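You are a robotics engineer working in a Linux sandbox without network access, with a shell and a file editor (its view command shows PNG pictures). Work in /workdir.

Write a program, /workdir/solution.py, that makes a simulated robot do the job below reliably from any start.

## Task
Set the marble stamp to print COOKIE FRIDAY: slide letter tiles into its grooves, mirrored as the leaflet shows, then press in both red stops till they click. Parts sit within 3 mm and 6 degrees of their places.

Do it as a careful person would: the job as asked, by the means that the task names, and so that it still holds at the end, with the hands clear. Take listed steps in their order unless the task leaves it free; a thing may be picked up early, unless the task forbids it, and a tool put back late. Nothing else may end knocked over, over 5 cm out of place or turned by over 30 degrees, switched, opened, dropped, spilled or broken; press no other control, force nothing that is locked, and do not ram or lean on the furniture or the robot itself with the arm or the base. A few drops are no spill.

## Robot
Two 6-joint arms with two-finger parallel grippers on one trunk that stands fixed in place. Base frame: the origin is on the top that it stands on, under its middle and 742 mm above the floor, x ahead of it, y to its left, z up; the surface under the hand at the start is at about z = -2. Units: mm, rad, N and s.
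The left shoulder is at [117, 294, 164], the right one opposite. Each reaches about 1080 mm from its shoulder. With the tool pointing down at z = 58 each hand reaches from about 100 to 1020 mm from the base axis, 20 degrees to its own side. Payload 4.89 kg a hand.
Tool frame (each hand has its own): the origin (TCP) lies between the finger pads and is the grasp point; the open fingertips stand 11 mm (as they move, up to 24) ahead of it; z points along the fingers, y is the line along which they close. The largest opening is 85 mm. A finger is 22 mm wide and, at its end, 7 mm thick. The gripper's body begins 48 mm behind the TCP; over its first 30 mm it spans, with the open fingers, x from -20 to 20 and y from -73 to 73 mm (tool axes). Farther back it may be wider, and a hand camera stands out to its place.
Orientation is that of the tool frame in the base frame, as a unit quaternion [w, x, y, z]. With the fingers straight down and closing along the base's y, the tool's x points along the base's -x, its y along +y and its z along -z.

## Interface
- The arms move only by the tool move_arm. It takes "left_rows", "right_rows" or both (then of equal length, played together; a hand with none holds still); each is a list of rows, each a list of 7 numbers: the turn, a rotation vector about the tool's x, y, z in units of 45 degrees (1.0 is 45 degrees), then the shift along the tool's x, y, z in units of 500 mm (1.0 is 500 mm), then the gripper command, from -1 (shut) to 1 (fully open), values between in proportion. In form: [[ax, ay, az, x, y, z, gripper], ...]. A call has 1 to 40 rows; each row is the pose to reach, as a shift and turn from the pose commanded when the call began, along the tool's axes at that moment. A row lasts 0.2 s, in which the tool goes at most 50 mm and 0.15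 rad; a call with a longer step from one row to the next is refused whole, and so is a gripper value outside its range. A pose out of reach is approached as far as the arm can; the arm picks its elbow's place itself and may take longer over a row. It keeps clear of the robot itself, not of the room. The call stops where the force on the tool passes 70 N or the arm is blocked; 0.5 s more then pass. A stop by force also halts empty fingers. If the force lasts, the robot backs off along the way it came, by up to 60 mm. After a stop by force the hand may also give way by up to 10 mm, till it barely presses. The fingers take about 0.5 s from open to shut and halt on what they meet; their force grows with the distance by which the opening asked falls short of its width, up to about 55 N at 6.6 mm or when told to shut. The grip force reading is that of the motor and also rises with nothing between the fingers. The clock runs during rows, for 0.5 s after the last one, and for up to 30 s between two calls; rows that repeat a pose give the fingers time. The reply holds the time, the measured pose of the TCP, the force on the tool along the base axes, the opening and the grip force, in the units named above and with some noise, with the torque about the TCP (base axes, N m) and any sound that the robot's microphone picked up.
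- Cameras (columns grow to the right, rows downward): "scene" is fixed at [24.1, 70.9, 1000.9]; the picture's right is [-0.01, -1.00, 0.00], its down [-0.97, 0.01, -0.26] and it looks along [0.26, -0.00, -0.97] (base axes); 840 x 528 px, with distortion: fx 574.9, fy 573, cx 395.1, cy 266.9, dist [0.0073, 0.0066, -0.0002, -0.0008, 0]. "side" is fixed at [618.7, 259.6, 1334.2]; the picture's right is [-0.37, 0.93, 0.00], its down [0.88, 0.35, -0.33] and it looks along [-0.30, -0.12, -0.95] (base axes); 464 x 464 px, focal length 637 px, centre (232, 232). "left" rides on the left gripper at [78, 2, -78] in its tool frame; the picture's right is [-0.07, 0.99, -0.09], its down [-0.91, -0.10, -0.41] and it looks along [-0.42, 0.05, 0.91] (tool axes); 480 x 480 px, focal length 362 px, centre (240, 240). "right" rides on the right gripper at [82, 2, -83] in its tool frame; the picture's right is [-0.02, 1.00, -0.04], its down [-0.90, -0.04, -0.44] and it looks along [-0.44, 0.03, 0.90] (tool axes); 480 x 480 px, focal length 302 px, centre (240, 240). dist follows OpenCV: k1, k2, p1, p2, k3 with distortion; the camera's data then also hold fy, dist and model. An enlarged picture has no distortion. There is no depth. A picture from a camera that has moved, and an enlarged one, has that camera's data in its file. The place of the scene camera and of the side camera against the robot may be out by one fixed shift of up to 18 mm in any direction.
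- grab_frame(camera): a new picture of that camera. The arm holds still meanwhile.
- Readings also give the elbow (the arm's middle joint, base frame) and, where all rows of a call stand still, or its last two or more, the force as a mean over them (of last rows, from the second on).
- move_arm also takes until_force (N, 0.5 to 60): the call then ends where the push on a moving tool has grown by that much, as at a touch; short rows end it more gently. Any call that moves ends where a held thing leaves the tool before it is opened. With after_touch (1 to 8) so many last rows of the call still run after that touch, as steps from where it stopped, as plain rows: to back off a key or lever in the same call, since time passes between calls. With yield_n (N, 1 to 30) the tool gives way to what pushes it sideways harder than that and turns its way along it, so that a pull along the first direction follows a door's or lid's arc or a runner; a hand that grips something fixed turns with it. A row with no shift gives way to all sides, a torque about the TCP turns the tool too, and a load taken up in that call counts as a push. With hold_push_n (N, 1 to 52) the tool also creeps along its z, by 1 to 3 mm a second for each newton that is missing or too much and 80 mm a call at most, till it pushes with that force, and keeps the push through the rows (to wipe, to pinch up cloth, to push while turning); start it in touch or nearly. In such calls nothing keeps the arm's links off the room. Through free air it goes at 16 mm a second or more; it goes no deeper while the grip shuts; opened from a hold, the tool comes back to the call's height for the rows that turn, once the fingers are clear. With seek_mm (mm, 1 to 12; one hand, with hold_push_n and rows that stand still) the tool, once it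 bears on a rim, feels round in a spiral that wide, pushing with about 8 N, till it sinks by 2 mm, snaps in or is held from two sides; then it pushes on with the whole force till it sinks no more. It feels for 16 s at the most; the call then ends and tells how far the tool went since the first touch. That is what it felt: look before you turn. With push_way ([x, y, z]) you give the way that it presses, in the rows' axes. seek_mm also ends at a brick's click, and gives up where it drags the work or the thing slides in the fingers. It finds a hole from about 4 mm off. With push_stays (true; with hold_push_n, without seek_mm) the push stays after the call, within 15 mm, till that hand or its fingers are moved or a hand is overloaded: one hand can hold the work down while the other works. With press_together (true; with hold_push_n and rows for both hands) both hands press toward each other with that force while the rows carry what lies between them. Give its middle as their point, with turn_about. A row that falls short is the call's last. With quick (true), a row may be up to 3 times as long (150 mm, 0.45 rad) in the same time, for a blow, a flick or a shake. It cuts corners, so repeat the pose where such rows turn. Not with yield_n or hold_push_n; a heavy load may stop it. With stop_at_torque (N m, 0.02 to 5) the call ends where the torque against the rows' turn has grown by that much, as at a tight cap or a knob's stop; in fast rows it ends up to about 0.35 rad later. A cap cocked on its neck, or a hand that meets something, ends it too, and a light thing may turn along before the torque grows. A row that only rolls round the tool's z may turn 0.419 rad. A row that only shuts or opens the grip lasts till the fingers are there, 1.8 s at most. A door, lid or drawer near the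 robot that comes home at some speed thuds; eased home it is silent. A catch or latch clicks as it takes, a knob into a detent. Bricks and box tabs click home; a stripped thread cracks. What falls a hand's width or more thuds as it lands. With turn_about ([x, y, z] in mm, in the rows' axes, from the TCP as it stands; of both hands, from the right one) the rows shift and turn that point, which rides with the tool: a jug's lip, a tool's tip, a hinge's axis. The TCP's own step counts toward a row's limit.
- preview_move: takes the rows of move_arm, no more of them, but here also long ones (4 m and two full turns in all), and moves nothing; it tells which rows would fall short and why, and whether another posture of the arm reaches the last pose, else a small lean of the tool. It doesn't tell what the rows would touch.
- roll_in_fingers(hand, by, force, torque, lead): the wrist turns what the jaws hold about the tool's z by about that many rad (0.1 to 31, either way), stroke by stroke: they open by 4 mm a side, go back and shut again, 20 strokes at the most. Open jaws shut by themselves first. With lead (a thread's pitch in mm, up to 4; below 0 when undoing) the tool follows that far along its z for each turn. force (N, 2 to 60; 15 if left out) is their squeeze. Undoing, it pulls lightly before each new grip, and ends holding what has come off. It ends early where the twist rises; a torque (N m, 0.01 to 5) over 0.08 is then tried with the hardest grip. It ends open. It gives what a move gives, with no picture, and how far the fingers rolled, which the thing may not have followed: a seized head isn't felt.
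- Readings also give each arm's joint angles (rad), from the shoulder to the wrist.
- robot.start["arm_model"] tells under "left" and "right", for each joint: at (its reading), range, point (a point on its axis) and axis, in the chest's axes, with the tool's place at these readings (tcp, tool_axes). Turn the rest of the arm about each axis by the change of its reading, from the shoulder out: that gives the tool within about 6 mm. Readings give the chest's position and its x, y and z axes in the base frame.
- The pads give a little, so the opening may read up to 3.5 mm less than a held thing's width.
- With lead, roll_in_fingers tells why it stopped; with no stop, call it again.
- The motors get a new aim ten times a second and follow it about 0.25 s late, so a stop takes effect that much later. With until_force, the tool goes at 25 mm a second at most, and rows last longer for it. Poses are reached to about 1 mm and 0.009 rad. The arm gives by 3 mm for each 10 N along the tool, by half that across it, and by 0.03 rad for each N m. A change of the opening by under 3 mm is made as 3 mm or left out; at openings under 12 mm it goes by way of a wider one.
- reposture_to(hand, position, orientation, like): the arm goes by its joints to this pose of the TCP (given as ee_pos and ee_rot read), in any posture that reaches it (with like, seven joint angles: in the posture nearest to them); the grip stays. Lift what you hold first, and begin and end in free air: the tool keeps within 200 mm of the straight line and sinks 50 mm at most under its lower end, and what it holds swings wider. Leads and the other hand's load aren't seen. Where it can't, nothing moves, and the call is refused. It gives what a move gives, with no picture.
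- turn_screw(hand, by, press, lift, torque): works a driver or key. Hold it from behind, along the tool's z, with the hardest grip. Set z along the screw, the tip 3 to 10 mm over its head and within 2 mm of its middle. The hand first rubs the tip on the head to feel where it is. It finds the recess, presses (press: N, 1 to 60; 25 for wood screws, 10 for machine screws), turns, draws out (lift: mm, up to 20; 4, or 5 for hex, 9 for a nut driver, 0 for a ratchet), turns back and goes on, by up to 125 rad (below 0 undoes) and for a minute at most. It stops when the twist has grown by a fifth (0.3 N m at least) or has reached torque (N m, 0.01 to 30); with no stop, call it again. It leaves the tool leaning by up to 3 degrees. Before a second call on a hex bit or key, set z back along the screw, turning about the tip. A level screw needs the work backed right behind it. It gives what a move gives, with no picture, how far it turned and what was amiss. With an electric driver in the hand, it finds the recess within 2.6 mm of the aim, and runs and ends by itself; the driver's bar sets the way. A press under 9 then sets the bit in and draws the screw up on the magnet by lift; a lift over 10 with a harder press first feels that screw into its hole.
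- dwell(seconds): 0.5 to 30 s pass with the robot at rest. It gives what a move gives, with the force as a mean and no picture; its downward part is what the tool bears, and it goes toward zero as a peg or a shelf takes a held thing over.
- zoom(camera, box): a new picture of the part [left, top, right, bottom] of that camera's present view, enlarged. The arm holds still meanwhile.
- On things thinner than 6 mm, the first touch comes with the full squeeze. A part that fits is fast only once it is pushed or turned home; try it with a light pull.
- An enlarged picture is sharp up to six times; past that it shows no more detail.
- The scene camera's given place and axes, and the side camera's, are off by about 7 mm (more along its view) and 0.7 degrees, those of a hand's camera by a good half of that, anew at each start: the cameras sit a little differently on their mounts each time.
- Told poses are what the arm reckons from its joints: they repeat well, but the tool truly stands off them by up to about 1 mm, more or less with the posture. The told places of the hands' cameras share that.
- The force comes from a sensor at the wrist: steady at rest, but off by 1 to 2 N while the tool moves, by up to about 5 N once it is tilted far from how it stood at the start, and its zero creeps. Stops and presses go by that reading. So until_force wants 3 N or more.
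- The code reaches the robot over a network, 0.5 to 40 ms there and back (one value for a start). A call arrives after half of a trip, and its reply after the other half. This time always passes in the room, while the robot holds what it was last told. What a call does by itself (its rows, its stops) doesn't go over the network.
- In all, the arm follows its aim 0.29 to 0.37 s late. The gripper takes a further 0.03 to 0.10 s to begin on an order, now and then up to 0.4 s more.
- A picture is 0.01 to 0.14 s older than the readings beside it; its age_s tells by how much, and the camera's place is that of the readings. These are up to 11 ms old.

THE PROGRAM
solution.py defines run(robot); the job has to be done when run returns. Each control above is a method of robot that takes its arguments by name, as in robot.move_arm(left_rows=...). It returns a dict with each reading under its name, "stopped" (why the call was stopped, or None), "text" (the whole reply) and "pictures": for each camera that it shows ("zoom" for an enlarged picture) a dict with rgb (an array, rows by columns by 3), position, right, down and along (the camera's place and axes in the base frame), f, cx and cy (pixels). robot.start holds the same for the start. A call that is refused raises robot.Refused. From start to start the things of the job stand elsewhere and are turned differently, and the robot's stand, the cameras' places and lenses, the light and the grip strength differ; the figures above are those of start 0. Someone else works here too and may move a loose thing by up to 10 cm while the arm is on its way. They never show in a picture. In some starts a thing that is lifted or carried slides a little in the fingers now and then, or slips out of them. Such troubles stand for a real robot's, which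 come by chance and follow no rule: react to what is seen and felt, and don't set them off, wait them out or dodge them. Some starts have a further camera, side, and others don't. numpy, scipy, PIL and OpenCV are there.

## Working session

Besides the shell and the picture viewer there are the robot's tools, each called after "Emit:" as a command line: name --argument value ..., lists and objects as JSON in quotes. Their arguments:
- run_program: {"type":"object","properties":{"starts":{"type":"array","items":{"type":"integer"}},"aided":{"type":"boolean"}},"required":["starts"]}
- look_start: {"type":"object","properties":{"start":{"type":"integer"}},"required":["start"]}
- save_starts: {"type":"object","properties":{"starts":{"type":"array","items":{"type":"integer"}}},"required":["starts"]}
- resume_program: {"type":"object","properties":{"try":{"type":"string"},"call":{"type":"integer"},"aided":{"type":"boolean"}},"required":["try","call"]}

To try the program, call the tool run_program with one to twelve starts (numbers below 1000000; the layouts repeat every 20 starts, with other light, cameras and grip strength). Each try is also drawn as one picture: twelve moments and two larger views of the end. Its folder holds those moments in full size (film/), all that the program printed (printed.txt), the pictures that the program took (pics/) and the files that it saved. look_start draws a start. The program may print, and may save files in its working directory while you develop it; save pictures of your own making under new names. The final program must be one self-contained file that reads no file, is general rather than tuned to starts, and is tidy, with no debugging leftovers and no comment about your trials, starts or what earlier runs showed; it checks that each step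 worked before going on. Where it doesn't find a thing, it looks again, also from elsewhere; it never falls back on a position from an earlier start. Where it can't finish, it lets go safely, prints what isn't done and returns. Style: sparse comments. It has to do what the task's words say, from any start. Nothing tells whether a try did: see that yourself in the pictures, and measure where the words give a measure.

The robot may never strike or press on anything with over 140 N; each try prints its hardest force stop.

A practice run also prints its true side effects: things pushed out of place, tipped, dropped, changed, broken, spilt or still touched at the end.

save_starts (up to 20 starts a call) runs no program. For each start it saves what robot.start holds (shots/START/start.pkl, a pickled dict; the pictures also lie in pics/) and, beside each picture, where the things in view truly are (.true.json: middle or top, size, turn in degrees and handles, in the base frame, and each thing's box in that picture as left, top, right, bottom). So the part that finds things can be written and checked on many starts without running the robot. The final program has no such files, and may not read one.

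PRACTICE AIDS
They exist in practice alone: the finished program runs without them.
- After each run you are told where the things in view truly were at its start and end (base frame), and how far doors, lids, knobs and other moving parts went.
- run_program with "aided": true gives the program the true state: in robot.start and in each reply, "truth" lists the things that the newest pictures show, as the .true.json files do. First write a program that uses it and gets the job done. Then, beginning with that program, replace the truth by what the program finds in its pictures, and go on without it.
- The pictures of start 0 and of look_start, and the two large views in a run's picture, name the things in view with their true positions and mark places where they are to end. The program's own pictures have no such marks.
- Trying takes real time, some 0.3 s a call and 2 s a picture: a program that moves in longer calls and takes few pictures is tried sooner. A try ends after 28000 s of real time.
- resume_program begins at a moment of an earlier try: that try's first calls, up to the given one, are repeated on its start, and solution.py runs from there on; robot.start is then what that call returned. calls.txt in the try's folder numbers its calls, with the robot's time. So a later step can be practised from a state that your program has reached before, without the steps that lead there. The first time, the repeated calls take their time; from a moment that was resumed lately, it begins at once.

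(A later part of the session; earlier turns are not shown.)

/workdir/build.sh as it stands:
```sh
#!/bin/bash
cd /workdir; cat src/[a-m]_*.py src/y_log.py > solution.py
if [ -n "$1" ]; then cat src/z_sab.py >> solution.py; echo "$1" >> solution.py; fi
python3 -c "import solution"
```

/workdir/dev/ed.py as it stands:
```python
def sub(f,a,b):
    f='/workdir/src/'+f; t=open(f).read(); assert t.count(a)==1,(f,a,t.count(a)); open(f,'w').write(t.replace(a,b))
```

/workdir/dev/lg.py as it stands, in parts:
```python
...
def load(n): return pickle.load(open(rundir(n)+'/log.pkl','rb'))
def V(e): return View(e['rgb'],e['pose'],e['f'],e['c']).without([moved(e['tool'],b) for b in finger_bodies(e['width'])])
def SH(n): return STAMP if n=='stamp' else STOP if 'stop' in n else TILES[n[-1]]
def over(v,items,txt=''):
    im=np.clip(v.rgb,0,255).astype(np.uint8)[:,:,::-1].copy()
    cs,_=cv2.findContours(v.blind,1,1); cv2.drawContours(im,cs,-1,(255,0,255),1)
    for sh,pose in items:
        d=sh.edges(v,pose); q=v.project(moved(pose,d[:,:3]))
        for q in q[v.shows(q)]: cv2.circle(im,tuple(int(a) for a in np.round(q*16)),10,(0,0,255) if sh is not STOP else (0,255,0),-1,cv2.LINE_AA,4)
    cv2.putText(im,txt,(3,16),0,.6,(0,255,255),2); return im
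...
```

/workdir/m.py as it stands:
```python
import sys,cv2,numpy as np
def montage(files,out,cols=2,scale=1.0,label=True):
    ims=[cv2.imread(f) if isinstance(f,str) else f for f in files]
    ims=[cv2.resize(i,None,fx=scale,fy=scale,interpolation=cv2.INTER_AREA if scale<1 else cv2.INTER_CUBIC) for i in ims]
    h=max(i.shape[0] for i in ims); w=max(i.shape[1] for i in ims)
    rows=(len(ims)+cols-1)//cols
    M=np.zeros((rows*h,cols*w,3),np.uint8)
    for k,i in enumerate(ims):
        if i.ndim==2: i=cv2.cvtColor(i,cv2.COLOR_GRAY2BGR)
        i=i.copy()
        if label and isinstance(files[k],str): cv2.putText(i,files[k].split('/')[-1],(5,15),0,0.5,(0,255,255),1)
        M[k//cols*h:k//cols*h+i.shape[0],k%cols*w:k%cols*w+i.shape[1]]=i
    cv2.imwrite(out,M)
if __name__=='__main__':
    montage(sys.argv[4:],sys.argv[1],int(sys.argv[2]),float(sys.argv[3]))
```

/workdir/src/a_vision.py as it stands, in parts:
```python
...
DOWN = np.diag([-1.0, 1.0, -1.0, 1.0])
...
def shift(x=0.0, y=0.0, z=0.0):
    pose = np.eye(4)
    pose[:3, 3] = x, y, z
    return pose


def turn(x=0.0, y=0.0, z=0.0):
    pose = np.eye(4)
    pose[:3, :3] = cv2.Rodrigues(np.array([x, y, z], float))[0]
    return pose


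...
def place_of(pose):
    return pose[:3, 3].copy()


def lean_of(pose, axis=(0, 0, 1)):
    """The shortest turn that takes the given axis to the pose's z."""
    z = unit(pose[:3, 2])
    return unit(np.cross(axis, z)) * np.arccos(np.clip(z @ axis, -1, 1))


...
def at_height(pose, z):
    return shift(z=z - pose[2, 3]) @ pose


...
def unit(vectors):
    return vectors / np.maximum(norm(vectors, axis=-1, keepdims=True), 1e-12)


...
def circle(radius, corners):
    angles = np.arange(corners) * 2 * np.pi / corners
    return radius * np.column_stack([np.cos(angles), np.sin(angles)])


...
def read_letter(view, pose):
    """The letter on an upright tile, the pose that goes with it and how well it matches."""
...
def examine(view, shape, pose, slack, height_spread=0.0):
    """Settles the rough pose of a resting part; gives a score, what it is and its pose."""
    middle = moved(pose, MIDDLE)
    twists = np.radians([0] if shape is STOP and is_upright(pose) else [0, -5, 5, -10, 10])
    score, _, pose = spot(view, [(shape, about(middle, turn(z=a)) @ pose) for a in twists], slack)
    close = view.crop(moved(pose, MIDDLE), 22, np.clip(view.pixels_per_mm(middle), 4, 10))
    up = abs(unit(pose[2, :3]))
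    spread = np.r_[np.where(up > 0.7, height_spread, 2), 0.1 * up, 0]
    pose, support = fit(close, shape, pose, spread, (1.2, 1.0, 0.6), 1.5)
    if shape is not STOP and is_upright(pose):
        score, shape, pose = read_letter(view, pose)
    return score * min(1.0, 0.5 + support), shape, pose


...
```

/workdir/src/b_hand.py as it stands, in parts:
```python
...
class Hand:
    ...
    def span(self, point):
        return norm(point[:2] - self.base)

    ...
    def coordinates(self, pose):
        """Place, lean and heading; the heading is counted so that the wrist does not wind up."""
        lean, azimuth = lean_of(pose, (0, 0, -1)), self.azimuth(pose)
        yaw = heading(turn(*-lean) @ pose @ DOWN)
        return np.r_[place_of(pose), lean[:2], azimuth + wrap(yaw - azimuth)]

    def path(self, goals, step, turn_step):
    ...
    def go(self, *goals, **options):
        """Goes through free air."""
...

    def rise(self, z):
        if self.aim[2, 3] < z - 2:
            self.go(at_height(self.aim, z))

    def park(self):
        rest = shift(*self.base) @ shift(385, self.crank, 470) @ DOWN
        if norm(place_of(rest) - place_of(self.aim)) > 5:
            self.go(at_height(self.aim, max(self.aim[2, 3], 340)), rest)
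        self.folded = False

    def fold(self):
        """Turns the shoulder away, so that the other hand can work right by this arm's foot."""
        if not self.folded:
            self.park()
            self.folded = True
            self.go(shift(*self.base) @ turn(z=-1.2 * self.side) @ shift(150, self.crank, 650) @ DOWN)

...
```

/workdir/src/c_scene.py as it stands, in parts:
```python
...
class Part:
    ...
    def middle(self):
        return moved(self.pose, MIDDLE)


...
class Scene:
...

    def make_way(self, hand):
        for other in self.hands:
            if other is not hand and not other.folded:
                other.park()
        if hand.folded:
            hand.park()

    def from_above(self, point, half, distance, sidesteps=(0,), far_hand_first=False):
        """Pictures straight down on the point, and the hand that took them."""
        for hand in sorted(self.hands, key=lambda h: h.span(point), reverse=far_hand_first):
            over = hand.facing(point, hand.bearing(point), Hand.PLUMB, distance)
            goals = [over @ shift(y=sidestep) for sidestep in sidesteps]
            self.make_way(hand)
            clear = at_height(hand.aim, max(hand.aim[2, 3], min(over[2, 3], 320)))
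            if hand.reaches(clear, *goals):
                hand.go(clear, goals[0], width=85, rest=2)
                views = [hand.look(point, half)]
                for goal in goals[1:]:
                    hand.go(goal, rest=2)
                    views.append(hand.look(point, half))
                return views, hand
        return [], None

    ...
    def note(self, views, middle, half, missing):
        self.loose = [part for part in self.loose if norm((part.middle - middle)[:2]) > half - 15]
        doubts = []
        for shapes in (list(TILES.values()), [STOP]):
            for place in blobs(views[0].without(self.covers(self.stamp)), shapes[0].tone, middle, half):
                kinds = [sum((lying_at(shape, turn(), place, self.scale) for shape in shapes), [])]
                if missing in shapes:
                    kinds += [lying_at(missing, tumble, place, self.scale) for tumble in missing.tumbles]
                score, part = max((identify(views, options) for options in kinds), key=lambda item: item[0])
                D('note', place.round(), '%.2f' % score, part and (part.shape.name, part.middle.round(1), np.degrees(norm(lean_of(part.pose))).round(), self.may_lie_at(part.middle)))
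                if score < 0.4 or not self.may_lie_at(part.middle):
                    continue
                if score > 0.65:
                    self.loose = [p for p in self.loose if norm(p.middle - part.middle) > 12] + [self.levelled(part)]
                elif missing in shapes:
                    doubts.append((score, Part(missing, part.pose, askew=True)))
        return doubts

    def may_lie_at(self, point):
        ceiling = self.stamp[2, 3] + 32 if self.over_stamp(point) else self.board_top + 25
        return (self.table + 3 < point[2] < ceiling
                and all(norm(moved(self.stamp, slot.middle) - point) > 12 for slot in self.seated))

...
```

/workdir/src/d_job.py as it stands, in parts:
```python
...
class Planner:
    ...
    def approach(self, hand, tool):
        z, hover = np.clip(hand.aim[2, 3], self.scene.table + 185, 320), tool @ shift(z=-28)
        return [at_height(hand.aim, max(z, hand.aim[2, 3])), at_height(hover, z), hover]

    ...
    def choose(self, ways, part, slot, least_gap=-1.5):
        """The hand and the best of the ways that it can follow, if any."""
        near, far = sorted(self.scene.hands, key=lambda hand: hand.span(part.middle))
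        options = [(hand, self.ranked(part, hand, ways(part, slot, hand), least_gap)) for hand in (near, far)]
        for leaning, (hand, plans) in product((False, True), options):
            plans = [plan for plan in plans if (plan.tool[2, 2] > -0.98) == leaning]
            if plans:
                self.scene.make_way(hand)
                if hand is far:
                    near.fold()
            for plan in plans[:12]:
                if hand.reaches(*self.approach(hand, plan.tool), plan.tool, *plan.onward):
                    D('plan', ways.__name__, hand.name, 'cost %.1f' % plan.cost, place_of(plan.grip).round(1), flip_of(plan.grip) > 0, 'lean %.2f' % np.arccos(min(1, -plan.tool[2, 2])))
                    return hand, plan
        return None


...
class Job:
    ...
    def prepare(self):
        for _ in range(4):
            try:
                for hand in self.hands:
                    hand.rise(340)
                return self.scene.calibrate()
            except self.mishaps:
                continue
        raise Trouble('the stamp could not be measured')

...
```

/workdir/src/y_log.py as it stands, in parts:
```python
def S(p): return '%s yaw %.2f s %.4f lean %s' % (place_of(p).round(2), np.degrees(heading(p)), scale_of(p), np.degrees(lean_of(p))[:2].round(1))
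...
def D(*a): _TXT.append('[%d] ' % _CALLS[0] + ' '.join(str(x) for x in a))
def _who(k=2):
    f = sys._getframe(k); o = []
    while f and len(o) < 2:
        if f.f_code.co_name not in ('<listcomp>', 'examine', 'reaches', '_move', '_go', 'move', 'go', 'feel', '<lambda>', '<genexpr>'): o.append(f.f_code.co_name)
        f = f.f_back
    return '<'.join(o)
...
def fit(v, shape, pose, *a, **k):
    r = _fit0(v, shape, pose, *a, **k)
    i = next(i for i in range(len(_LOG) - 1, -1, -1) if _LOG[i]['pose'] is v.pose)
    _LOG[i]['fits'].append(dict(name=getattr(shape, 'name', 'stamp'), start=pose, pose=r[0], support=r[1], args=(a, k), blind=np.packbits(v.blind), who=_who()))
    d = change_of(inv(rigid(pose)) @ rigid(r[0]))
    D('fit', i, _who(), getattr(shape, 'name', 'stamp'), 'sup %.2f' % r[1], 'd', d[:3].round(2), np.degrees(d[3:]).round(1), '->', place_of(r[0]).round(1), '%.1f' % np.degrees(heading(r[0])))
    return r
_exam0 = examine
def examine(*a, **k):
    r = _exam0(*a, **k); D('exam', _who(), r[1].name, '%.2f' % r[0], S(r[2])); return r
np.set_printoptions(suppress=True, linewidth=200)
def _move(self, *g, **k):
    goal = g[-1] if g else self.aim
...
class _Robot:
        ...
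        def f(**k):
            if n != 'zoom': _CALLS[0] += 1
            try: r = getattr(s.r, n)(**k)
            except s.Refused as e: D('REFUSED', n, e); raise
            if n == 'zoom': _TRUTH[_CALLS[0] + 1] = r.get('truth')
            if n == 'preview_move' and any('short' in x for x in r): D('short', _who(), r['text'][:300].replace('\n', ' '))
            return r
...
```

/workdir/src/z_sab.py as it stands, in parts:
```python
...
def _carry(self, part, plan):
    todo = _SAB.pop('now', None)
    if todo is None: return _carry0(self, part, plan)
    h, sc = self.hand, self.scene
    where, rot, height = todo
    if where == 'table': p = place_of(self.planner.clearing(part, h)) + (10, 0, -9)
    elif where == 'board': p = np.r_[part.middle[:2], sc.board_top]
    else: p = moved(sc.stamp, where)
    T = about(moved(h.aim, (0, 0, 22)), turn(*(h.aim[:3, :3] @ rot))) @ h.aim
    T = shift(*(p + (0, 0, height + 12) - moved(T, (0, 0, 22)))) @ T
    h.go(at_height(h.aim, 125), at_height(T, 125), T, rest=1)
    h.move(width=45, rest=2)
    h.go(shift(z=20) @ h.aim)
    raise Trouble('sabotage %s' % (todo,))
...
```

View /workdir/v/a.png

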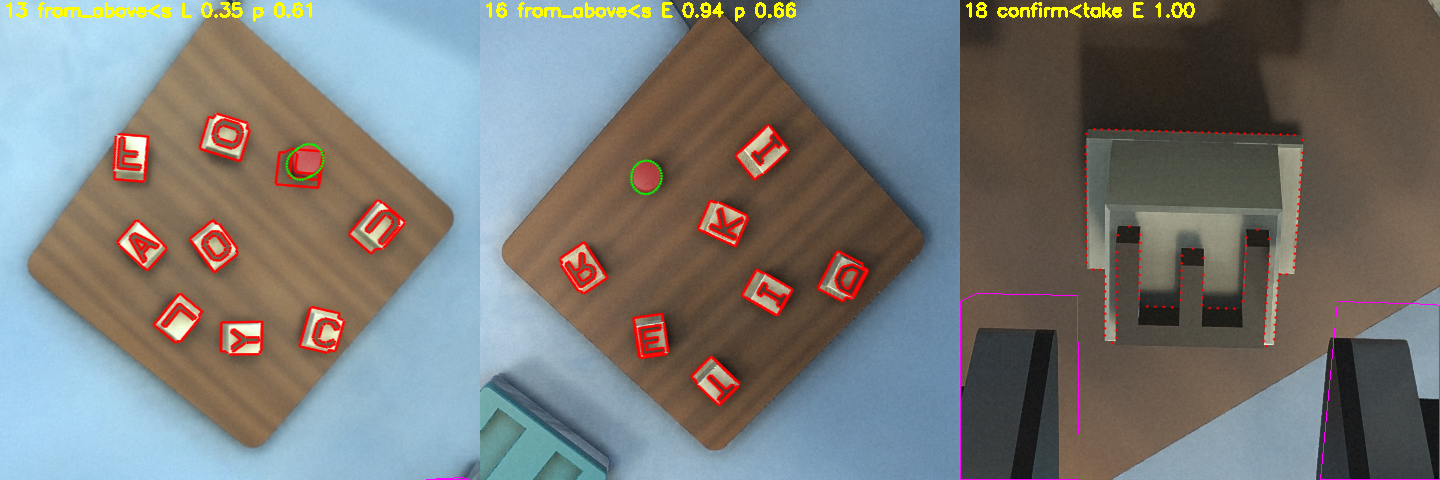

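```bash
cd /workdir && PYTHONPATH=dev python3 - <<'E'
from ed import sub
sub('a_vision.py','''        score, shape, pose = read_letter(view, pose)
    return''','''        reading = read_letter(view, pose)
        # Shadows dim a reading; that does not overrule edges which agree closely.
        score, shape, pose = reading if reading[0] > 0.7 or support < 0.88 else (0.7, shape, pose)
    return''')
sub('b_hand.py','''    def rise(self, z):
        if self.aim[2, 3] < z - 2:
            self.go(at_height(self.aim, z))
''','''    def raised(self, z):
        """The pose with the fingers straight down, over the present one and at least this high."""
        return shift(*self.aim[:2, 3], max(self.aim[2, 3], z)) @ turn(z=self.coordinates(self.aim)[5]) @ DOWN
''')
sub('b_hand.py','self.go(at_height(self.aim, max(self.aim[2, 3], 340)), rest)','self.go(self.raised(340), rest)')
sub('c_scene.py','clear = at_height(hand.aim, max(hand.aim[2, 3], min(over[2, 3], 320)))','clear = hand.raised(min(over[2, 3], 320))')
sub('d_job.py','[at_height(hand.aim, max(z, hand.aim[2, 3])), at','[hand.raised(z), at')
sub('d_job.py','hand.rise(340)','hand.go(hand.raised(340))')
sub('d_job.py','''                self.scene.make_way(hand)
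                if hand is far:
                    near.fold()
''','''                self.scene.make_way(hand, fold=leaning or hand is far)
''')
sub('c_scene.py','''    def make_way(self, hand):
        for other in self.hands:
            if other is not hand and not other.folded:
                other.park()
        if hand.folded:
            hand.park()
''','''    def make_way(self, hand, fold=False):
        other = next(other for other in self.hands if other is not hand)
        if not other.folded:
            other.park()
        if hand.folded or fold and not other.folded and other.span(place_of(hand.aim)) < 520:
            hand.park()
        if fold:
            other.fold()
''')
sub('z_sab.py',"    h.go(at_height(h.aim, 125), at","    sc.make_way(h, True)\n    h.go(at_height(h.aim, 125), at")
sub('y_log.py',"    D('fit', i,","    if 'identify' not in _who(): D('fit', i,")
sub('y_log.py',"r = _exam0(*a, **k); D('exam', _who(), r[1].name, '%.2f' % r[0], S(r[2])); return r","r = _exam0(*a, **k)\n    if 'identify' not in _who(): D('exam', _who(), r[1].name, '%.2f' % r[0], S(r[2]))\n    return r")
sub('c_scene.py',"part and (part.shape.name, part.middle.round(1), np.degrees(norm(lean_of(part.pose))).round(), self.may_lie_at(part.middle)))","*((part.shape.name, part.middle.round(1), np.degrees(np.arccos(np.clip(unit(part.pose[2, :3])[2], -1, 1))).round(), self.may_lie_at(part.middle)) if part else ()))")
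E
./build.sh "SKIP=range(4,12); SABOTAGE={0:('table',(0,.95,0),6),1:('table',(.9,0,0),45),2:((0,-21,0),(0,.95,.5),10),3:('board',(0,.9,0),40),12:('table',(0,.8,0),10),13:((55,-21,0),(0,0,0),12)}"
```

```text
(no output)
```

Emit:
run_program --starts '[9,14]' --aided true

```text
start 9: the program ran to its end; ended at 813 s after 483 calls; force stops 0; side effects: none; picture: runs/016_start9/film.png
truly, at the start (base frame, mm): letter e tile middle [254.0, 204.0, 17.0], turned -120.0 degrees; letter i tile middle [212.0, 315.0, 17.0], turned 4.0 degrees; letter k tile middle [229.0, 275.0, 17.0], turned -62.0 degrees; letter o tile middle [216.0, -280.0, 17.0], turned 25.0 degrees; letter o tile middle [262.0, -246.0, 17.0], turned -11.0 degrees; letter c tile middle [257.0, -168.0, 17.0], turned -62.0 degrees; letter y tile middle [289.0, -200.0, 17.0], turned -138.0 degrees; letter a tile middle [288.0, -278.0, 17.0], turned 179.0 degrees; letter d tile middle [295.0, 311.0, 17.0], turned 26.0 degrees; letter i tile middle [276.0, 272.0, 17.0], turned 113.0 degrees; letter r tile middle [200.0, 198.0, 17.0], turned -95.0 degrees; letter f tile middle [256.0, -313.0, 17.0], turned -53.0 degrees; red stop middle [183.0, 256.0, 14.0], turned -26.0 degrees; red stop middle [197.0, -239.0, 14.0], turned 152.0 degrees; cookie stamp leaflet middle [519.0, 48.0, 125.0], turned -95.0 degrees; letter t tile middle [299.0, 218.0, 17.0], turned -82.0 degrees
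truly, at the end (base frame, mm): letter e tile middle [280.0, 114.0, 34.0], turned -78.0 degrees; letter i tile middle [212.0, 315.0, 17.0], turned 4.0 degrees; letter k tile middle [163.0, -69.0, 2.0], turned -86.0 degrees; letter o tile middle [216.0, -280.0, 17.0], turned 25.0 degrees; letter o tile middle [262.0, -246.0, 17.0], turned -11.0 degrees; letter c tile middle [257.0, -168.0, 17.0], turned -62.0 degrees; letter y tile middle [289.0, -200.0, 17.0], turned -138.0 degrees; letter a tile middle [288.0, -278.0, 17.0], turned 179.0 degrees; letter d tile middle [295.0, 311.0, 17.0], turned 26.0 degrees; letter i tile middle [284.0, 98.0, 34.0], turned 102.0 degrees; letter r tile middle [200.0, 198.0, 17.0], turned -95.0 degrees; letter f tile middle [256.0, -313.0, 17.0], turned -53.0 degrees; red stop middle [183.0, 256.0, 14.0], turned -26.0 degrees; red stop middle [197.0, -239.0, 14.0], turned 152.0 degrees
Stopped: the tile K would not go in
Not done: tile K, tile O, tile O, tile C, tile Y, tile A, tile D, tile I, tile R, tile F, red stop, red stop
[70] TROUBLE _carry<advance sabotage ('table', (0, 0.95, 0), 6)
[86] TROUBLE confirm<take the tile E is not where it was
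[165] TROUBLE _carry<advance sabotage ('table', (0.9, 0, 0), 45)
[248] TROUBLE _carry<advance sabotage ((0, -21, 0), (0, 0.95, 0.5), 10)
[299] TROUBLE close<take the right hand closed on nothing
[321] TROUBLE close<take the right hand closed on nothing

start 14: the program ran to its end; ended at 833 s after 524 calls; force stops 0; side effects: none; picture: runs/016_start14/film.png
truly, at the start (base frame, mm): letter e tile middle [308.0, -340.0, 15.0], turned 75.0 degrees; letter i tile middle [358.0, -336.0, 15.0], turned -120.0 degrees; letter k tile middle [422.0, -263.0, 15.0], turned -138.0 degrees; letter o tile middle [340.0, -211.0, 15.0], turned -141.0 degrees; letter o tile middle [306.0, 198.0, 15.0], turned -116.0 degrees; letter c tile middle [255.0, 164.0, 15.0], turned 98.0 degrees; letter y tile middle [316.0, 279.0, 15.0], turned 77.0 degrees; letter a tile middle [244.0, 215.0, 15.0], turned 88.0 degrees; letter d tile middle [381.0, -218.0, 15.0], turned -143.0 degrees; letter i tile middle [220.0, 173.0, 15.0], turned -167.0 degrees; letter r tile middle [346.0, -285.0, 15.0], turned 109.0 degrees; letter f tile middle [235.0, 277.0, 15.0], turned 11.0 degrees; red stop middle [312.0, -282.0, 12.0], turned 109.0 degrees; red stop middle [201.0, 232.0, 12.0], turned 2.0 degrees; cookie stamp leaflet middle [583.0, -18.0, 121.0], turned -77.0 degrees; letter t tile middle [428.0, -312.0, 15.0], turned -78.0 degrees
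truly, at the end (base frame, mm): letter e tile middle [339.0, 70.0, 32.0], turned -91.0 degrees; letter i tile middle [339.0, 54.0, 32.0], turned 89.0 degrees; letter k tile middle [339.0, 37.0, 32.0], turned -91.0 degrees; letter o tile middle [339.0, 20.0, 32.0], turned 89.0 degrees; letter o tile middle [306.0, 198.0, 15.0], turned -116.0 degrees; letter c tile middle [255.0, 164.0, 15.0], turned 98.0 degrees; letter y tile middle [316.0, 279.0, 15.0], turned 77.0 degrees; letter a tile middle [244.0, 215.0, 15.0], turned 88.0 degrees; letter d tile middle [382.0, -217.0, 15.0], turned -143.0 degrees; letter i tile middle [220.0, 173.0, 15.0], turned -167.0 degrees; letter r tile middle [346.0, -284.0, 15.0], turned 109.0 degrees; letter f tile middle [235.0, 277.0, 15.0], turned 11.0 degrees; red stop middle [141.0, -114.0, 0.0], turned -15.0 degrees; red stop middle [201.0, 232.0, 12.0], turned 2.0 degrees
Stopped: the red stop would not go in
Not done: tile O, tile C, tile Y, tile A, tile D, tile I, tile R, tile F, red stop, red stop
[63] TROUBLE fold<make_way the left hand did not get there (stopped in row 11 (left hand): the arm was blocked (forearm on somethi
[121] TROUBLE fold<make_way the left hand did not get there (stopped in row 11 (left hand): the arm was blocked; the commanded pos
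[176] TROUBLE fold<make_way the left hand did not get there (stopped in row 11 (left hand): the arm was blocked; the commanded pos
[232] TROUBLE fold<make_way the left hand did not get there (stopped in row 11 (left hand): the arm was blocked (forearm on someth
[286] TROUBLE fold<make_way the left hand did not get there (stopped in row 11 (left hand): the arm was blocked; the commanded pos
[316] TROUBLE fold<make_way the left hand did not get there (stopped in row 11 (left hand): the arm was blocked (forearm on someth
```

```bash
cd /workdir && grep -E "^\[(6[0-6]|121|176)\]" runs/016_start14/trace.txt | grep -E "mv|TROUB" | cut -c1-330; python3 - <<'E'
import cv2,glob
from m import montage
fs=sorted(glob.glob('runs/016_start14/film/*'))
ims=[cv2.imread(f) for f in glob.glob('shots/14/pics/*.png')]
ims=[cv2.resize(i,(640,480)) for i in ims]+[cv2.resize(cv2.imread(f),(640,480)) for f in fs[1:4]]
montage(ims[:6],'v/a.png',3,.8)
import pickle
s=pickle.load(open('shots/14/start.pkl','rb'))
for k,p in s['pictures'].items(): print(k,p['position'],p['along'])
print(s['left_ee_pos'],s['left_elbow'])
E
```

```text
[61] mv r take<advance t 82.1 [ 307.7 -337.6   37.6] e [ 0.14 -0.41 -0.74] [ 2.  1. -2.] F [0.0, 0.4, 1.1] M [-0.05, -0.02, 0.02] w 23.1  
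[62] mv r close<take t 83.4 [ 307.7 -337.6   37.6] e [ 0.14 -0.41 -0.64] [ 2.  1. -2.] F [0.2, 0.3, 0.8] M [-0.06, 0.02, 0.01] w 17.7  
[63] mv l fold<make_way t 86.3 [-10.5 231.5 650. ] e [-18.56  63.09  24.3 ] [ -15.    3. -172.] F [-0.8, -0.3, 0.4] M [0.04, -0.14, 0.02] w 85.3 stopped in row 11 (left hand): the arm was blocked (forearm on something outside); the commanded pose is now the measured one 
[63] TROUBLE fold<make_way the left hand did not get there (stopped in row 11 (left hand): the arm was blocked (forearm on something outside); the commanded pose is now the measured one)
[64] mv r let_go<recover t 87.6 [ 307.7 -337.6   37.6] e [-0.03 -0.26 -0.64] [2. 1. 1.] F [0.4, 0.2, 0.3] M [-0.02, 0.05, 0.0] w 17.7  
[65] mv r release<let_go t 89.0 [ 307.7 -337.6   37.6] e [-0.03 -0.26 -0.64] [2. 1. 1.] F [0.4, -0.1, 0.0] M [0.01, 0.06, 0.0] w 24.5  
[66] mv r let_go<recover t 89.9 [ 307.7 -337.6   77.6] e [ 0.09 -0.6  -0.24] [0. 3. 1.] F [0.0, -0.2, -0.4] M [0.03, -0.01, 0.01] w 24.5  
[121] mv l fold<make_way t 190.6 [-10.5 231.5 650. ] e [-17.1   64.84  25.3 ] [ -13.   -5. -176.] F [-0.8, -0.3, -0.2] M [0.06, -0.14, 0.01] w 85.3 stopped in row 11 (left hand): the arm was blocked; the commanded pose is now the measured one 
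[121] TROUBLE fold<make_way the left hand did not get there (stopped in row 11 (left hand): the arm was blocked; the commanded pose is now the measured one)
[176] mv l fold<make_way t 285.2 [-10.5 231.5 650. ] e [-17.15  61.93  23.9 ] [  -9.    1. -163.] F [-0.3, -0.2, 0.4] M [0.03, -0.07, 0.01] w 85.3 stopped in row 11 (left hand): the arm was blocked; the commanded pose is now the measured one 
[176] TROUBLE fold<make_way the left hand did not get there (stopped in row 11 (left hand): the arm was blocked; the commanded pose is now the measured one)
scene [  99.3 -715.8  687.3] [ 0.3318  0.6126 -0.7173]
right [ 477.1 -361.6  387.6] [ 0.4995  0.0345 -0.8657]
left [561.1  99.8 347.6] [ 0.4172  0.011  -0.9087]
side [ 433.5   90.9 1038.1] [-0.2445 -0.1766 -0.9534]
[638.6, 100.8, 267.7] [209.0, 367.0, 557.8]
```

View /workdir/v/a.png

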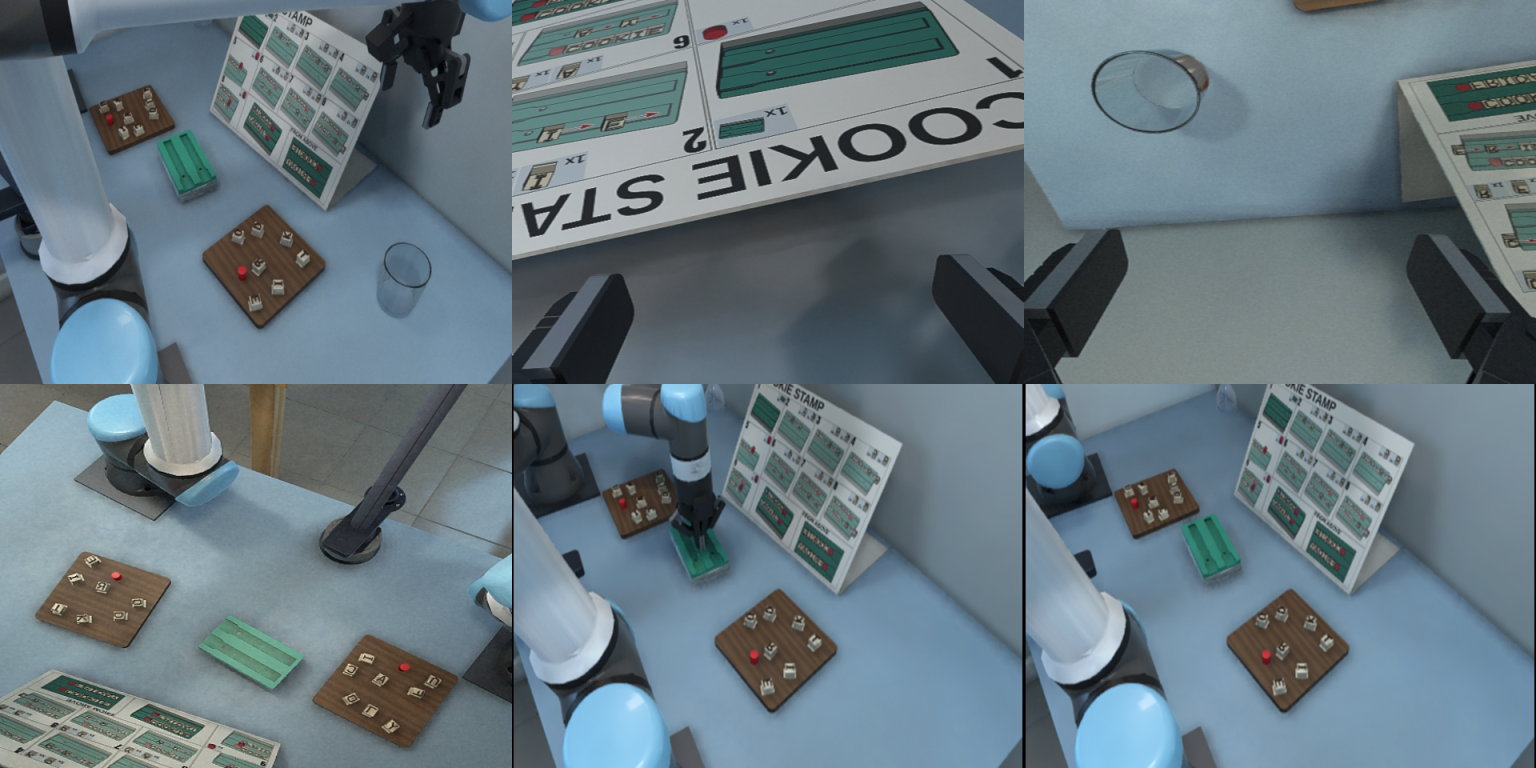

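```bash
cd /workdir && OMP_NUM_THREADS=1 python3 - <<'E'
import cv2,glob,pickle,numpy as np
from m import montage
ims=[]
xs=np.arange(750,-300,-3.); ys=np.arange(1000,100,-3.)
G=np.dstack([*np.meshgrid(xs,ys,indexing='ij'),np.full((len(xs),len(ys)),-4.)])
for n in [*range(15),35,16,17,18,19,23,31,33,20]:
    s=pickle.load(open(f'shots/{n}/start.pkl','rb'))
    out=np.zeros(G.shape,np.uint8)
    for k in ('right','side','scene','left'):
        if k not in s['pictures']: continue
        p=s['pictures'][k]; d=G-np.array(p['position']); z=d@np.array(p['along'])
        u=(p['cx']+p['f']*(d@np.array(p['right']))/z).astype('f'); v=(p['cy']+p['f']*(d@np.array(p['down']))/z).astype('f')
        rgb=np.array(p['rgb'],np.uint8); ok=(z>0)&(u>0)&(v>0)&(u<rgb.shape[1])&(v<rgb.shape[0]*(.6 if k in('left','right') else 1))
        out[ok]=cv2.remap(rgb,u,v,1)[ok][:,::-1]
    q=lambda x,y:(int((1000-y)/3),int((750-x)/3))
    for y in (500,600): cv2.line(out,q(750,y),q(-300,y),(0,0,255),1)
    cv2.circle(out,q(60,420),20,(0,255,255),1); cv2.putText(out,str(n),(5,25),0,.9,(0,255,255),2)
    ims.append(out); print(n,[np.round(s['pictures'][k]['position']).astype(int).tolist() for k in ('scene','side') if k in s['pictures']],np.round(s['left_elbow']).astype(int).tolist(),end=' | ')
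montage(ims,'v/a.png',8,.75)
E
```

```text
0 [[24, 71, 1001], [619, 260, 1334]] [-52, 362, 570] | 1 [[92, -873, 648], [-25, 46, 1073]] [152, 345, 572] | 2 [[51, -688, 700], [-16, -68, 1002]] [151, 409, 579] | 3 [[214, -631, 1164], [36, 594, 833]] [-93, 336, 552] | 4 [[-87, 0, 819], [497, -79, 1003]] [100, 403, 587] | 5 [[-56, -111, 1311], [58, -752, 1113]] [215, 364, 556] | 6 [[450, -915, 1123], [-93, -38, 1074]] [155, 400, 578] | 7 [[56, 350, 811], [207, -768, 1083]] [76, 409, 589] | 8 [[486, -721, 581], [68, -72, 986]] [97, 409, 587] | 9 [[-93, 11, 816], [196, -718, 615]] [-54, 398, 573] | 10 [[-58, -1046, 839], [86, 296, 1056]] [49, 410, 589] | 11 [[-94, -2, 814], [258, -716, 646]] [132, 405, 583] | 12 [[333, -704, 1108], [-81, 47, 1294]] [51, 414, 589] | 13 [[2, -957, 462], [-51, -883, 1360]] [138, 153, 485] | 14 [[99, -716, 687], [434, 91, 1038]] [209, 367, 558] | 35 [[274, -652, 710], [32, 342, 998]] [3, 395, 585] | 16 [[347, -667, 1145], [19, -38, 987]] [118, 415, 585] | 17 [[39, -710, 658], [507, -70, 1035]] [133, 386, 581] | 18 [[288, -676, 643], [-233, -1359, 745]] [-6, 390, 583] | 19 [[282, -755, 1151], [-56, -1112, 548]] [147, 405, 580] | 23 [[215, -656, 678], [-176, 19, 1425]] [44, 396, 588] | 31 [[443, 310, 996], [-92, -16, 996]] [89, 413, 588] | 33 [[670, -384, 658], [65, -619, 396]] [118, 163, 497] | 20 [[-46, 85, 971], [638, 498, 774]] [-24, 397, 580] | 
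```

View /workdir/v/a.png

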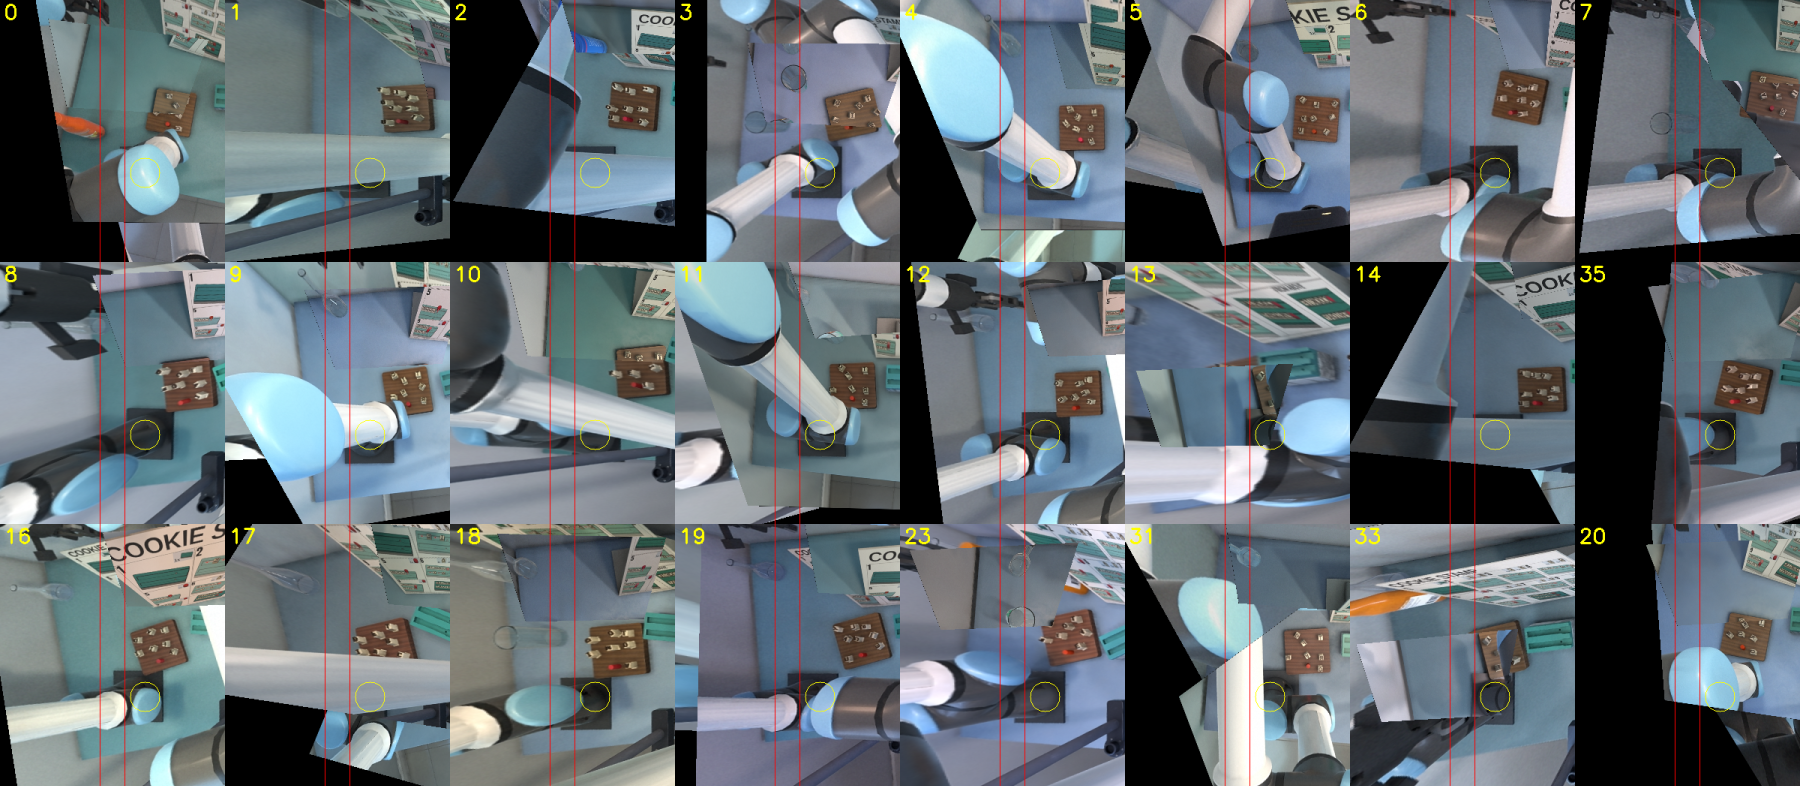

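```bash
cd /workdir && python3 - <<'E'
import cv2,glob
from m import montage
ims=[]
for n,k in ((5,'scene'),(5,'side'),(12,'side'),(13,'side'),(18,'side'),(23,'side'),(19,'side'),(3,'side')):
    im=cv2.imread(glob.glob(f'shots/{n}/pics/*{k}.png')[0]); im=cv2.resize(im,(480,360)); cv2.putText(im,f'{n} {k}',(5,25),0,.9,(0,255,255),2); ims.append(im)
montage(ims,'v/a.png',4,.75)
E
grep -E "plan|TROUBLE|===|seat |exam confirm" runs/016_start9/trace.txt | cut -c1-125 | sed -n 1,48p
```

```text
[61] === fill tile E
[62] plan seatings left cost 0.1 [ 2.1  0.  33.4] False lean 0.00
[64] exam confirm<take tile E 0.70 [253.12 204.24   7.29] yaw -120.32 s 0.9640 lean [0. 0.]
[70] TROUBLE _carry<advance sabotage ('table', (0, 0.95, 0), 6)
[83] === fill tile E
[84] plan removals right cost 6.0 [-20.3   0.   16.2] True lean 0.00
[86] exam confirm<take tile E 0.00 [173.95 -14.72   1.6 ] yaw -135.00 s 0.9640 lean [ 64.6 -62.7]
[86] TROUBLE confirm<take the tile E is not where it was
[99] === fill tile E
[101] plan removals left cost 6.0 [-20.3   0.   16.2] False lean 0.00
[103] exam confirm<take tile E 0.82 [157.98  77.33   2.07] yaw -125.00 s 0.9640 lean [ 76.  -48.3]
[115] === fill tile E
[118] plan tippings left cost 0.0 [-15.7   0.   33. ] False lean 1.05
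[120] exam confirm<take tile E 0.94 [156.8   -1.37   2.09] yaw -75.00 s 0.9640 lean [87.8 19.7]
[131] === fill tile E
[134] plan seatings right cost 0.1 [ 2.1  0.  33.4] False lean 0.00
[136] exam confirm<take tile E 0.80 [157.77 -10.87  -6.12] yaw -76.84 s 0.9640 lean [0. 0.]
[155] seat tile E E 0.79 [-0.31 -0.01  0.  ]
[155] === fill tile I
[157] plan seatings left cost 0.1 [ 2.1  0.  33.4] False lean 0.00
[159] exam confirm<take tile I 0.80 [275.03 271.5    6.93] yaw -67.63 s 0.9640 lean [0. 0.]
[165] TROUBLE _carry<advance sabotage ('table', (0.9, 0, 0), 45)
[178] === fill tile I
[180] plan removals left cost 5.0 [ 0.  19.9  6. ] True lean 0.01
[183] exam confirm<take tile I 0.98 [192.92   4.9    5.53] yaw -92.14 s 0.9640 lean [  -3.6 -101.3]
[195] === fill tile I
[198] plan tippings left cost 0.0 [ 0.  19.9 29.5] True lean 1.05
[200] exam confirm<take tile I 0.91 [156.49  -2.22   6.2 ] yaw 13.16 s 0.9640 lean [98.8 22.7]
[211] === fill tile I
[214] plan seatings right cost 0.2 [ 2.1  0.  33.4] True lean 0.00
[217] exam confirm<take tile I 0.92 [158.75 -10.36  -6.44] yaw 13.64 s 0.9640 lean [0. 0.]
[234] seat tile I I 0.96 [-0.11  0.08  0.01]
[234] === fill tile K
[241] plan seatings right cost 0.1 [ 2.1  0.  33.4] False lean 0.00
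[243] exam confirm<take tile K 0.90 [228.51 274.74   7.42] yaw -61.98 s 0.9640 lean [0. 0.]
[248] TROUBLE _carry<advance sabotage ((0, -21, 0), (0, 0.95, 0.5), 10)
[261] === fill tile K
[262] plan removals left cost 5.0 [ -0.   -0.  -10.3] False lean 0.00
[264] exam confirm<take tile K 0.87 [257.96  44.53  44.02] yaw 111.01 s 0.9640 lean [-0.  0.]
[276] === fill tile K
[277] plan removals right cost 6.0 [-20.3   0.   16.2] True lean 0.00
[279] exam confirm<take tile K 0.97 [151.41 -19.51   2.26] yaw 15.00 s 0.9640 lean [-22.3  87.2]
[291] === fill tile K
[295] plan removals right cost 6.0 [-20.3   0.   16.2] False lean 0.00
[297] exam confirm<take tile K 0.91 [161.9  -88.2   15.91] yaw 95.00 s 0.9640 lean [-89.8  -6.4]
[299] TROUBLE close<take the right hand closed on nothing
[313] === fill tile K
[317] plan removals right cost 6.0 [-20.3   0.   16.2] False lean 0.00
```

View /workdir/v/a.png

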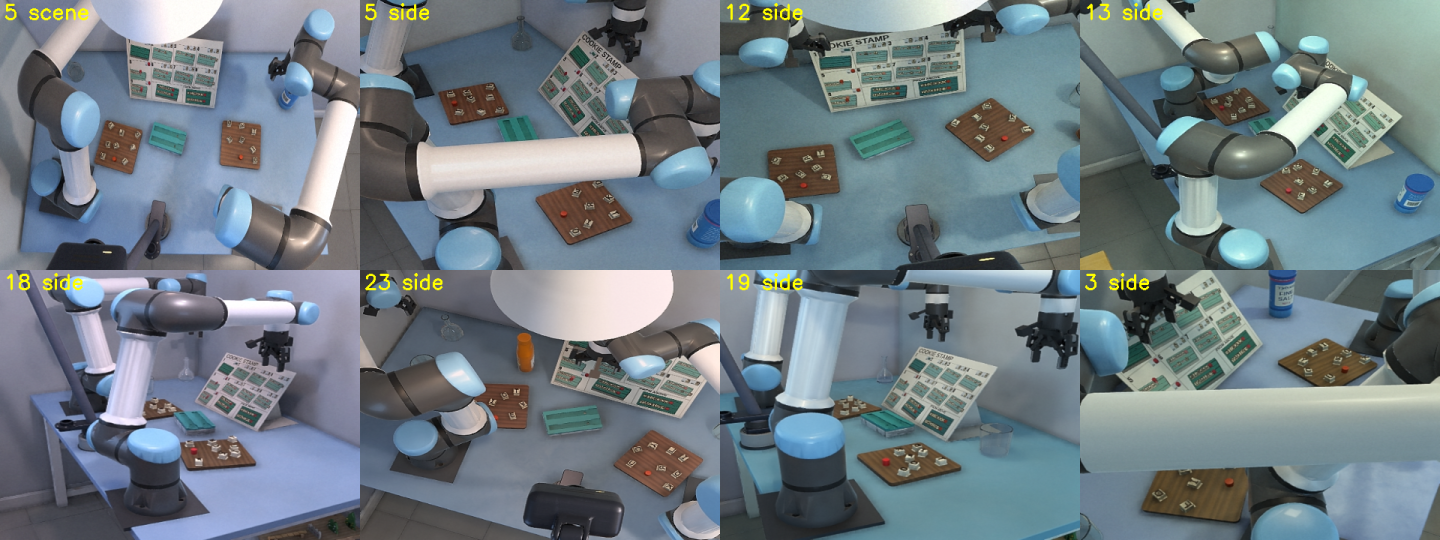

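```bash
cd /workdir && python3 - <<'E'
import pickle,numpy as np
def ray(n,k,u,v):
    p=pickle.load(open(f'shots/{n}/start.pkl','rb'))['pictures'][k]; h,w=np.array(p['rgb']).shape[:2]
    u=u*w/360; v=v*h/270
    return np.array(p['position']),np.array(p['along'])+np.array(p['right'])*(u-p['cx'])/p['f']+np.array(p['down'])*(v-p['cy'])/p['f']
def at(r,z): return (r[0]+r[1]*(z-r[0][2])/r[1][2])[:2].round()
for z in (800,900,1000,1100):
    print(z,'23:',[at(ray(23,'side',*q),z) for q in ((130,15),(222,70),(314,15))],'5:',[at(ray(5,'scene',*q),z) for q in ((98,2),(165,40),(225,8))], '12:',[at(ray(12,'side',*q),z) for q in ((85,5),(175,36),(265,3))])
for z in (800,900,1000):
    print('head',z,[at(ray(23,'side',*q),z) for q in ((165,220),(265,220))],[at(ray(5,'scene',*q),z) for q in ((55,245),(125,245))],[at(ray(12,'side',*q),z) for q in ((175,262),(300,252))])
print('table 5',[at(ray(5,'scene',*q),-4) for q in ((20,252),(300,255),(315,55),(55,50))])
E
grep -E "^\[(7[1-9]|8[0-6]|9[0-9]|28[0-9]|29[0-7])\]" runs/016_start9/trace.txt | grep -E "note|plan|short" | grep -v "0.00 *$" | cut -c1-200; OMP_NUM_THREADS=1 python3 - <<'E'
import sys; sys.argv=['x']; sys.path.insert(0,'dev')
from lg import *
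L=load('16/9'); ims=[]
for c in (81,83,86,103,120,200,264,291,297):
    e=min(L,key=lambda e:abs(e['call']-c))
    print(e['call'],[(t['name'][7],t['centre'],t['tilt']) for t in e['truth'] if t.get('tilt',0)>5 and 'tile' in t['name']])
    ims.append(over(V(e),[(SH(f['name']),f['pose']) for f in e['fits']] if 'confirm' in e['who'] else [],str(e['call'])))
montage(ims,'v/a.png',5,.65)
E
```

```text
800 23: [array([283., 226.]), array([194.,  57.]), array([358., -51.])] 5: [array([312., 122.]), array([262., -23.]), array([ 342., -129.])] 12: [array([308., 121.]), array([241.,  20.]), array([291., -92.])]
900 23: [array([209., 193.]), array([135.,  51.]), array([273., -40.])] 5: [array([240.,  77.]), array([200., -40.]), array([ 264., -126.])] 12: [array([229., 106.]), array([176.,  26.]), array([215., -64.])]
1000 23: [array([136., 160.]), array([76., 45.]), array([188., -29.])] 5: [array([168.,  31.]), array([138., -57.]), array([ 187., -122.])] 12: [array([151.,  91.]), array([111.,  31.]), array([140., -36.])]
1100 23: [array([ 63., 127.]), array([16., 39.]), array([102., -17.])] 5: [array([ 96., -14.]), array([ 76., -74.]), array([ 109., -118.])] 12: [array([72., 76.]), array([46., 37.]), array([65., -8.])]
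head 800 [array([-105.,   58.]), array([-72., -63.])] [array([-80.,  93.]), array([-61., -18.])] [array([-86.,  52.]), array([-86., -67.])]
head 900 [array([-117.,   52.]), array([-89., -50.])] [array([-75.,  53.]), array([-60., -36.])] [array([-85.,  51.]), array([-85., -44.])]
head 1000 [array([-128.,   46.]), array([-105.,  -37.])] [array([-70.,  14.]), array([-59., -54.])] [array([-84.,  50.]), array([-84., -21.])]
table 5 [array([-164.,  550.]), array([  20., -590.]), array([ 816., -620.]), array([626., 638.])]
[83] note [166. -16.  17.] 0.97 tile E [163.9 -17.8   5.1] 90.0 True
[99] note [154.  69.  17.] 0.96 tile E [152.8  68.2   3.6] 90.0 True
[99] note [ 238. -121.   17.] 0.21 tile E [ 242.2 -121.4  -26.6] 180.0 False
[291] note [159. -71.  17.] 0.97 tile K [159.2 -70.3   9.6] 90.0 True
[291] note [ 193. -186.   17.] 0.89 tile U [ 193.1 -185.3   18.6] 0.0 True
[294] short choose<advance right hand would fall short: row 12, 13 (row 12: the arm would meet the robot's body; short by 2.0 mm and 0.087 rad; another posture of the arm reaches the last pose)
81 [('e', [165.0, -17.0, 2.0], 90)]
83 [('e', [165.0, -17.0, 2.0], 90)]
86 [('e', [154.0, 69.0, 2.0], 90)]
103 [('e', [154.0, 69.0, 2.0], 90)]
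120 [('e', [160.0, -10.0, 2.0], 90)]
200 [('i', [160.0, -11.0, 4.0], 101)]
264 [('k', [255.0, 41.0, 35.0], 94)]
291 [('k', [160.0, -70.0, 2.0], 90)]
297 [('k', [160.0, -70.0, 2.0], 90)]
```

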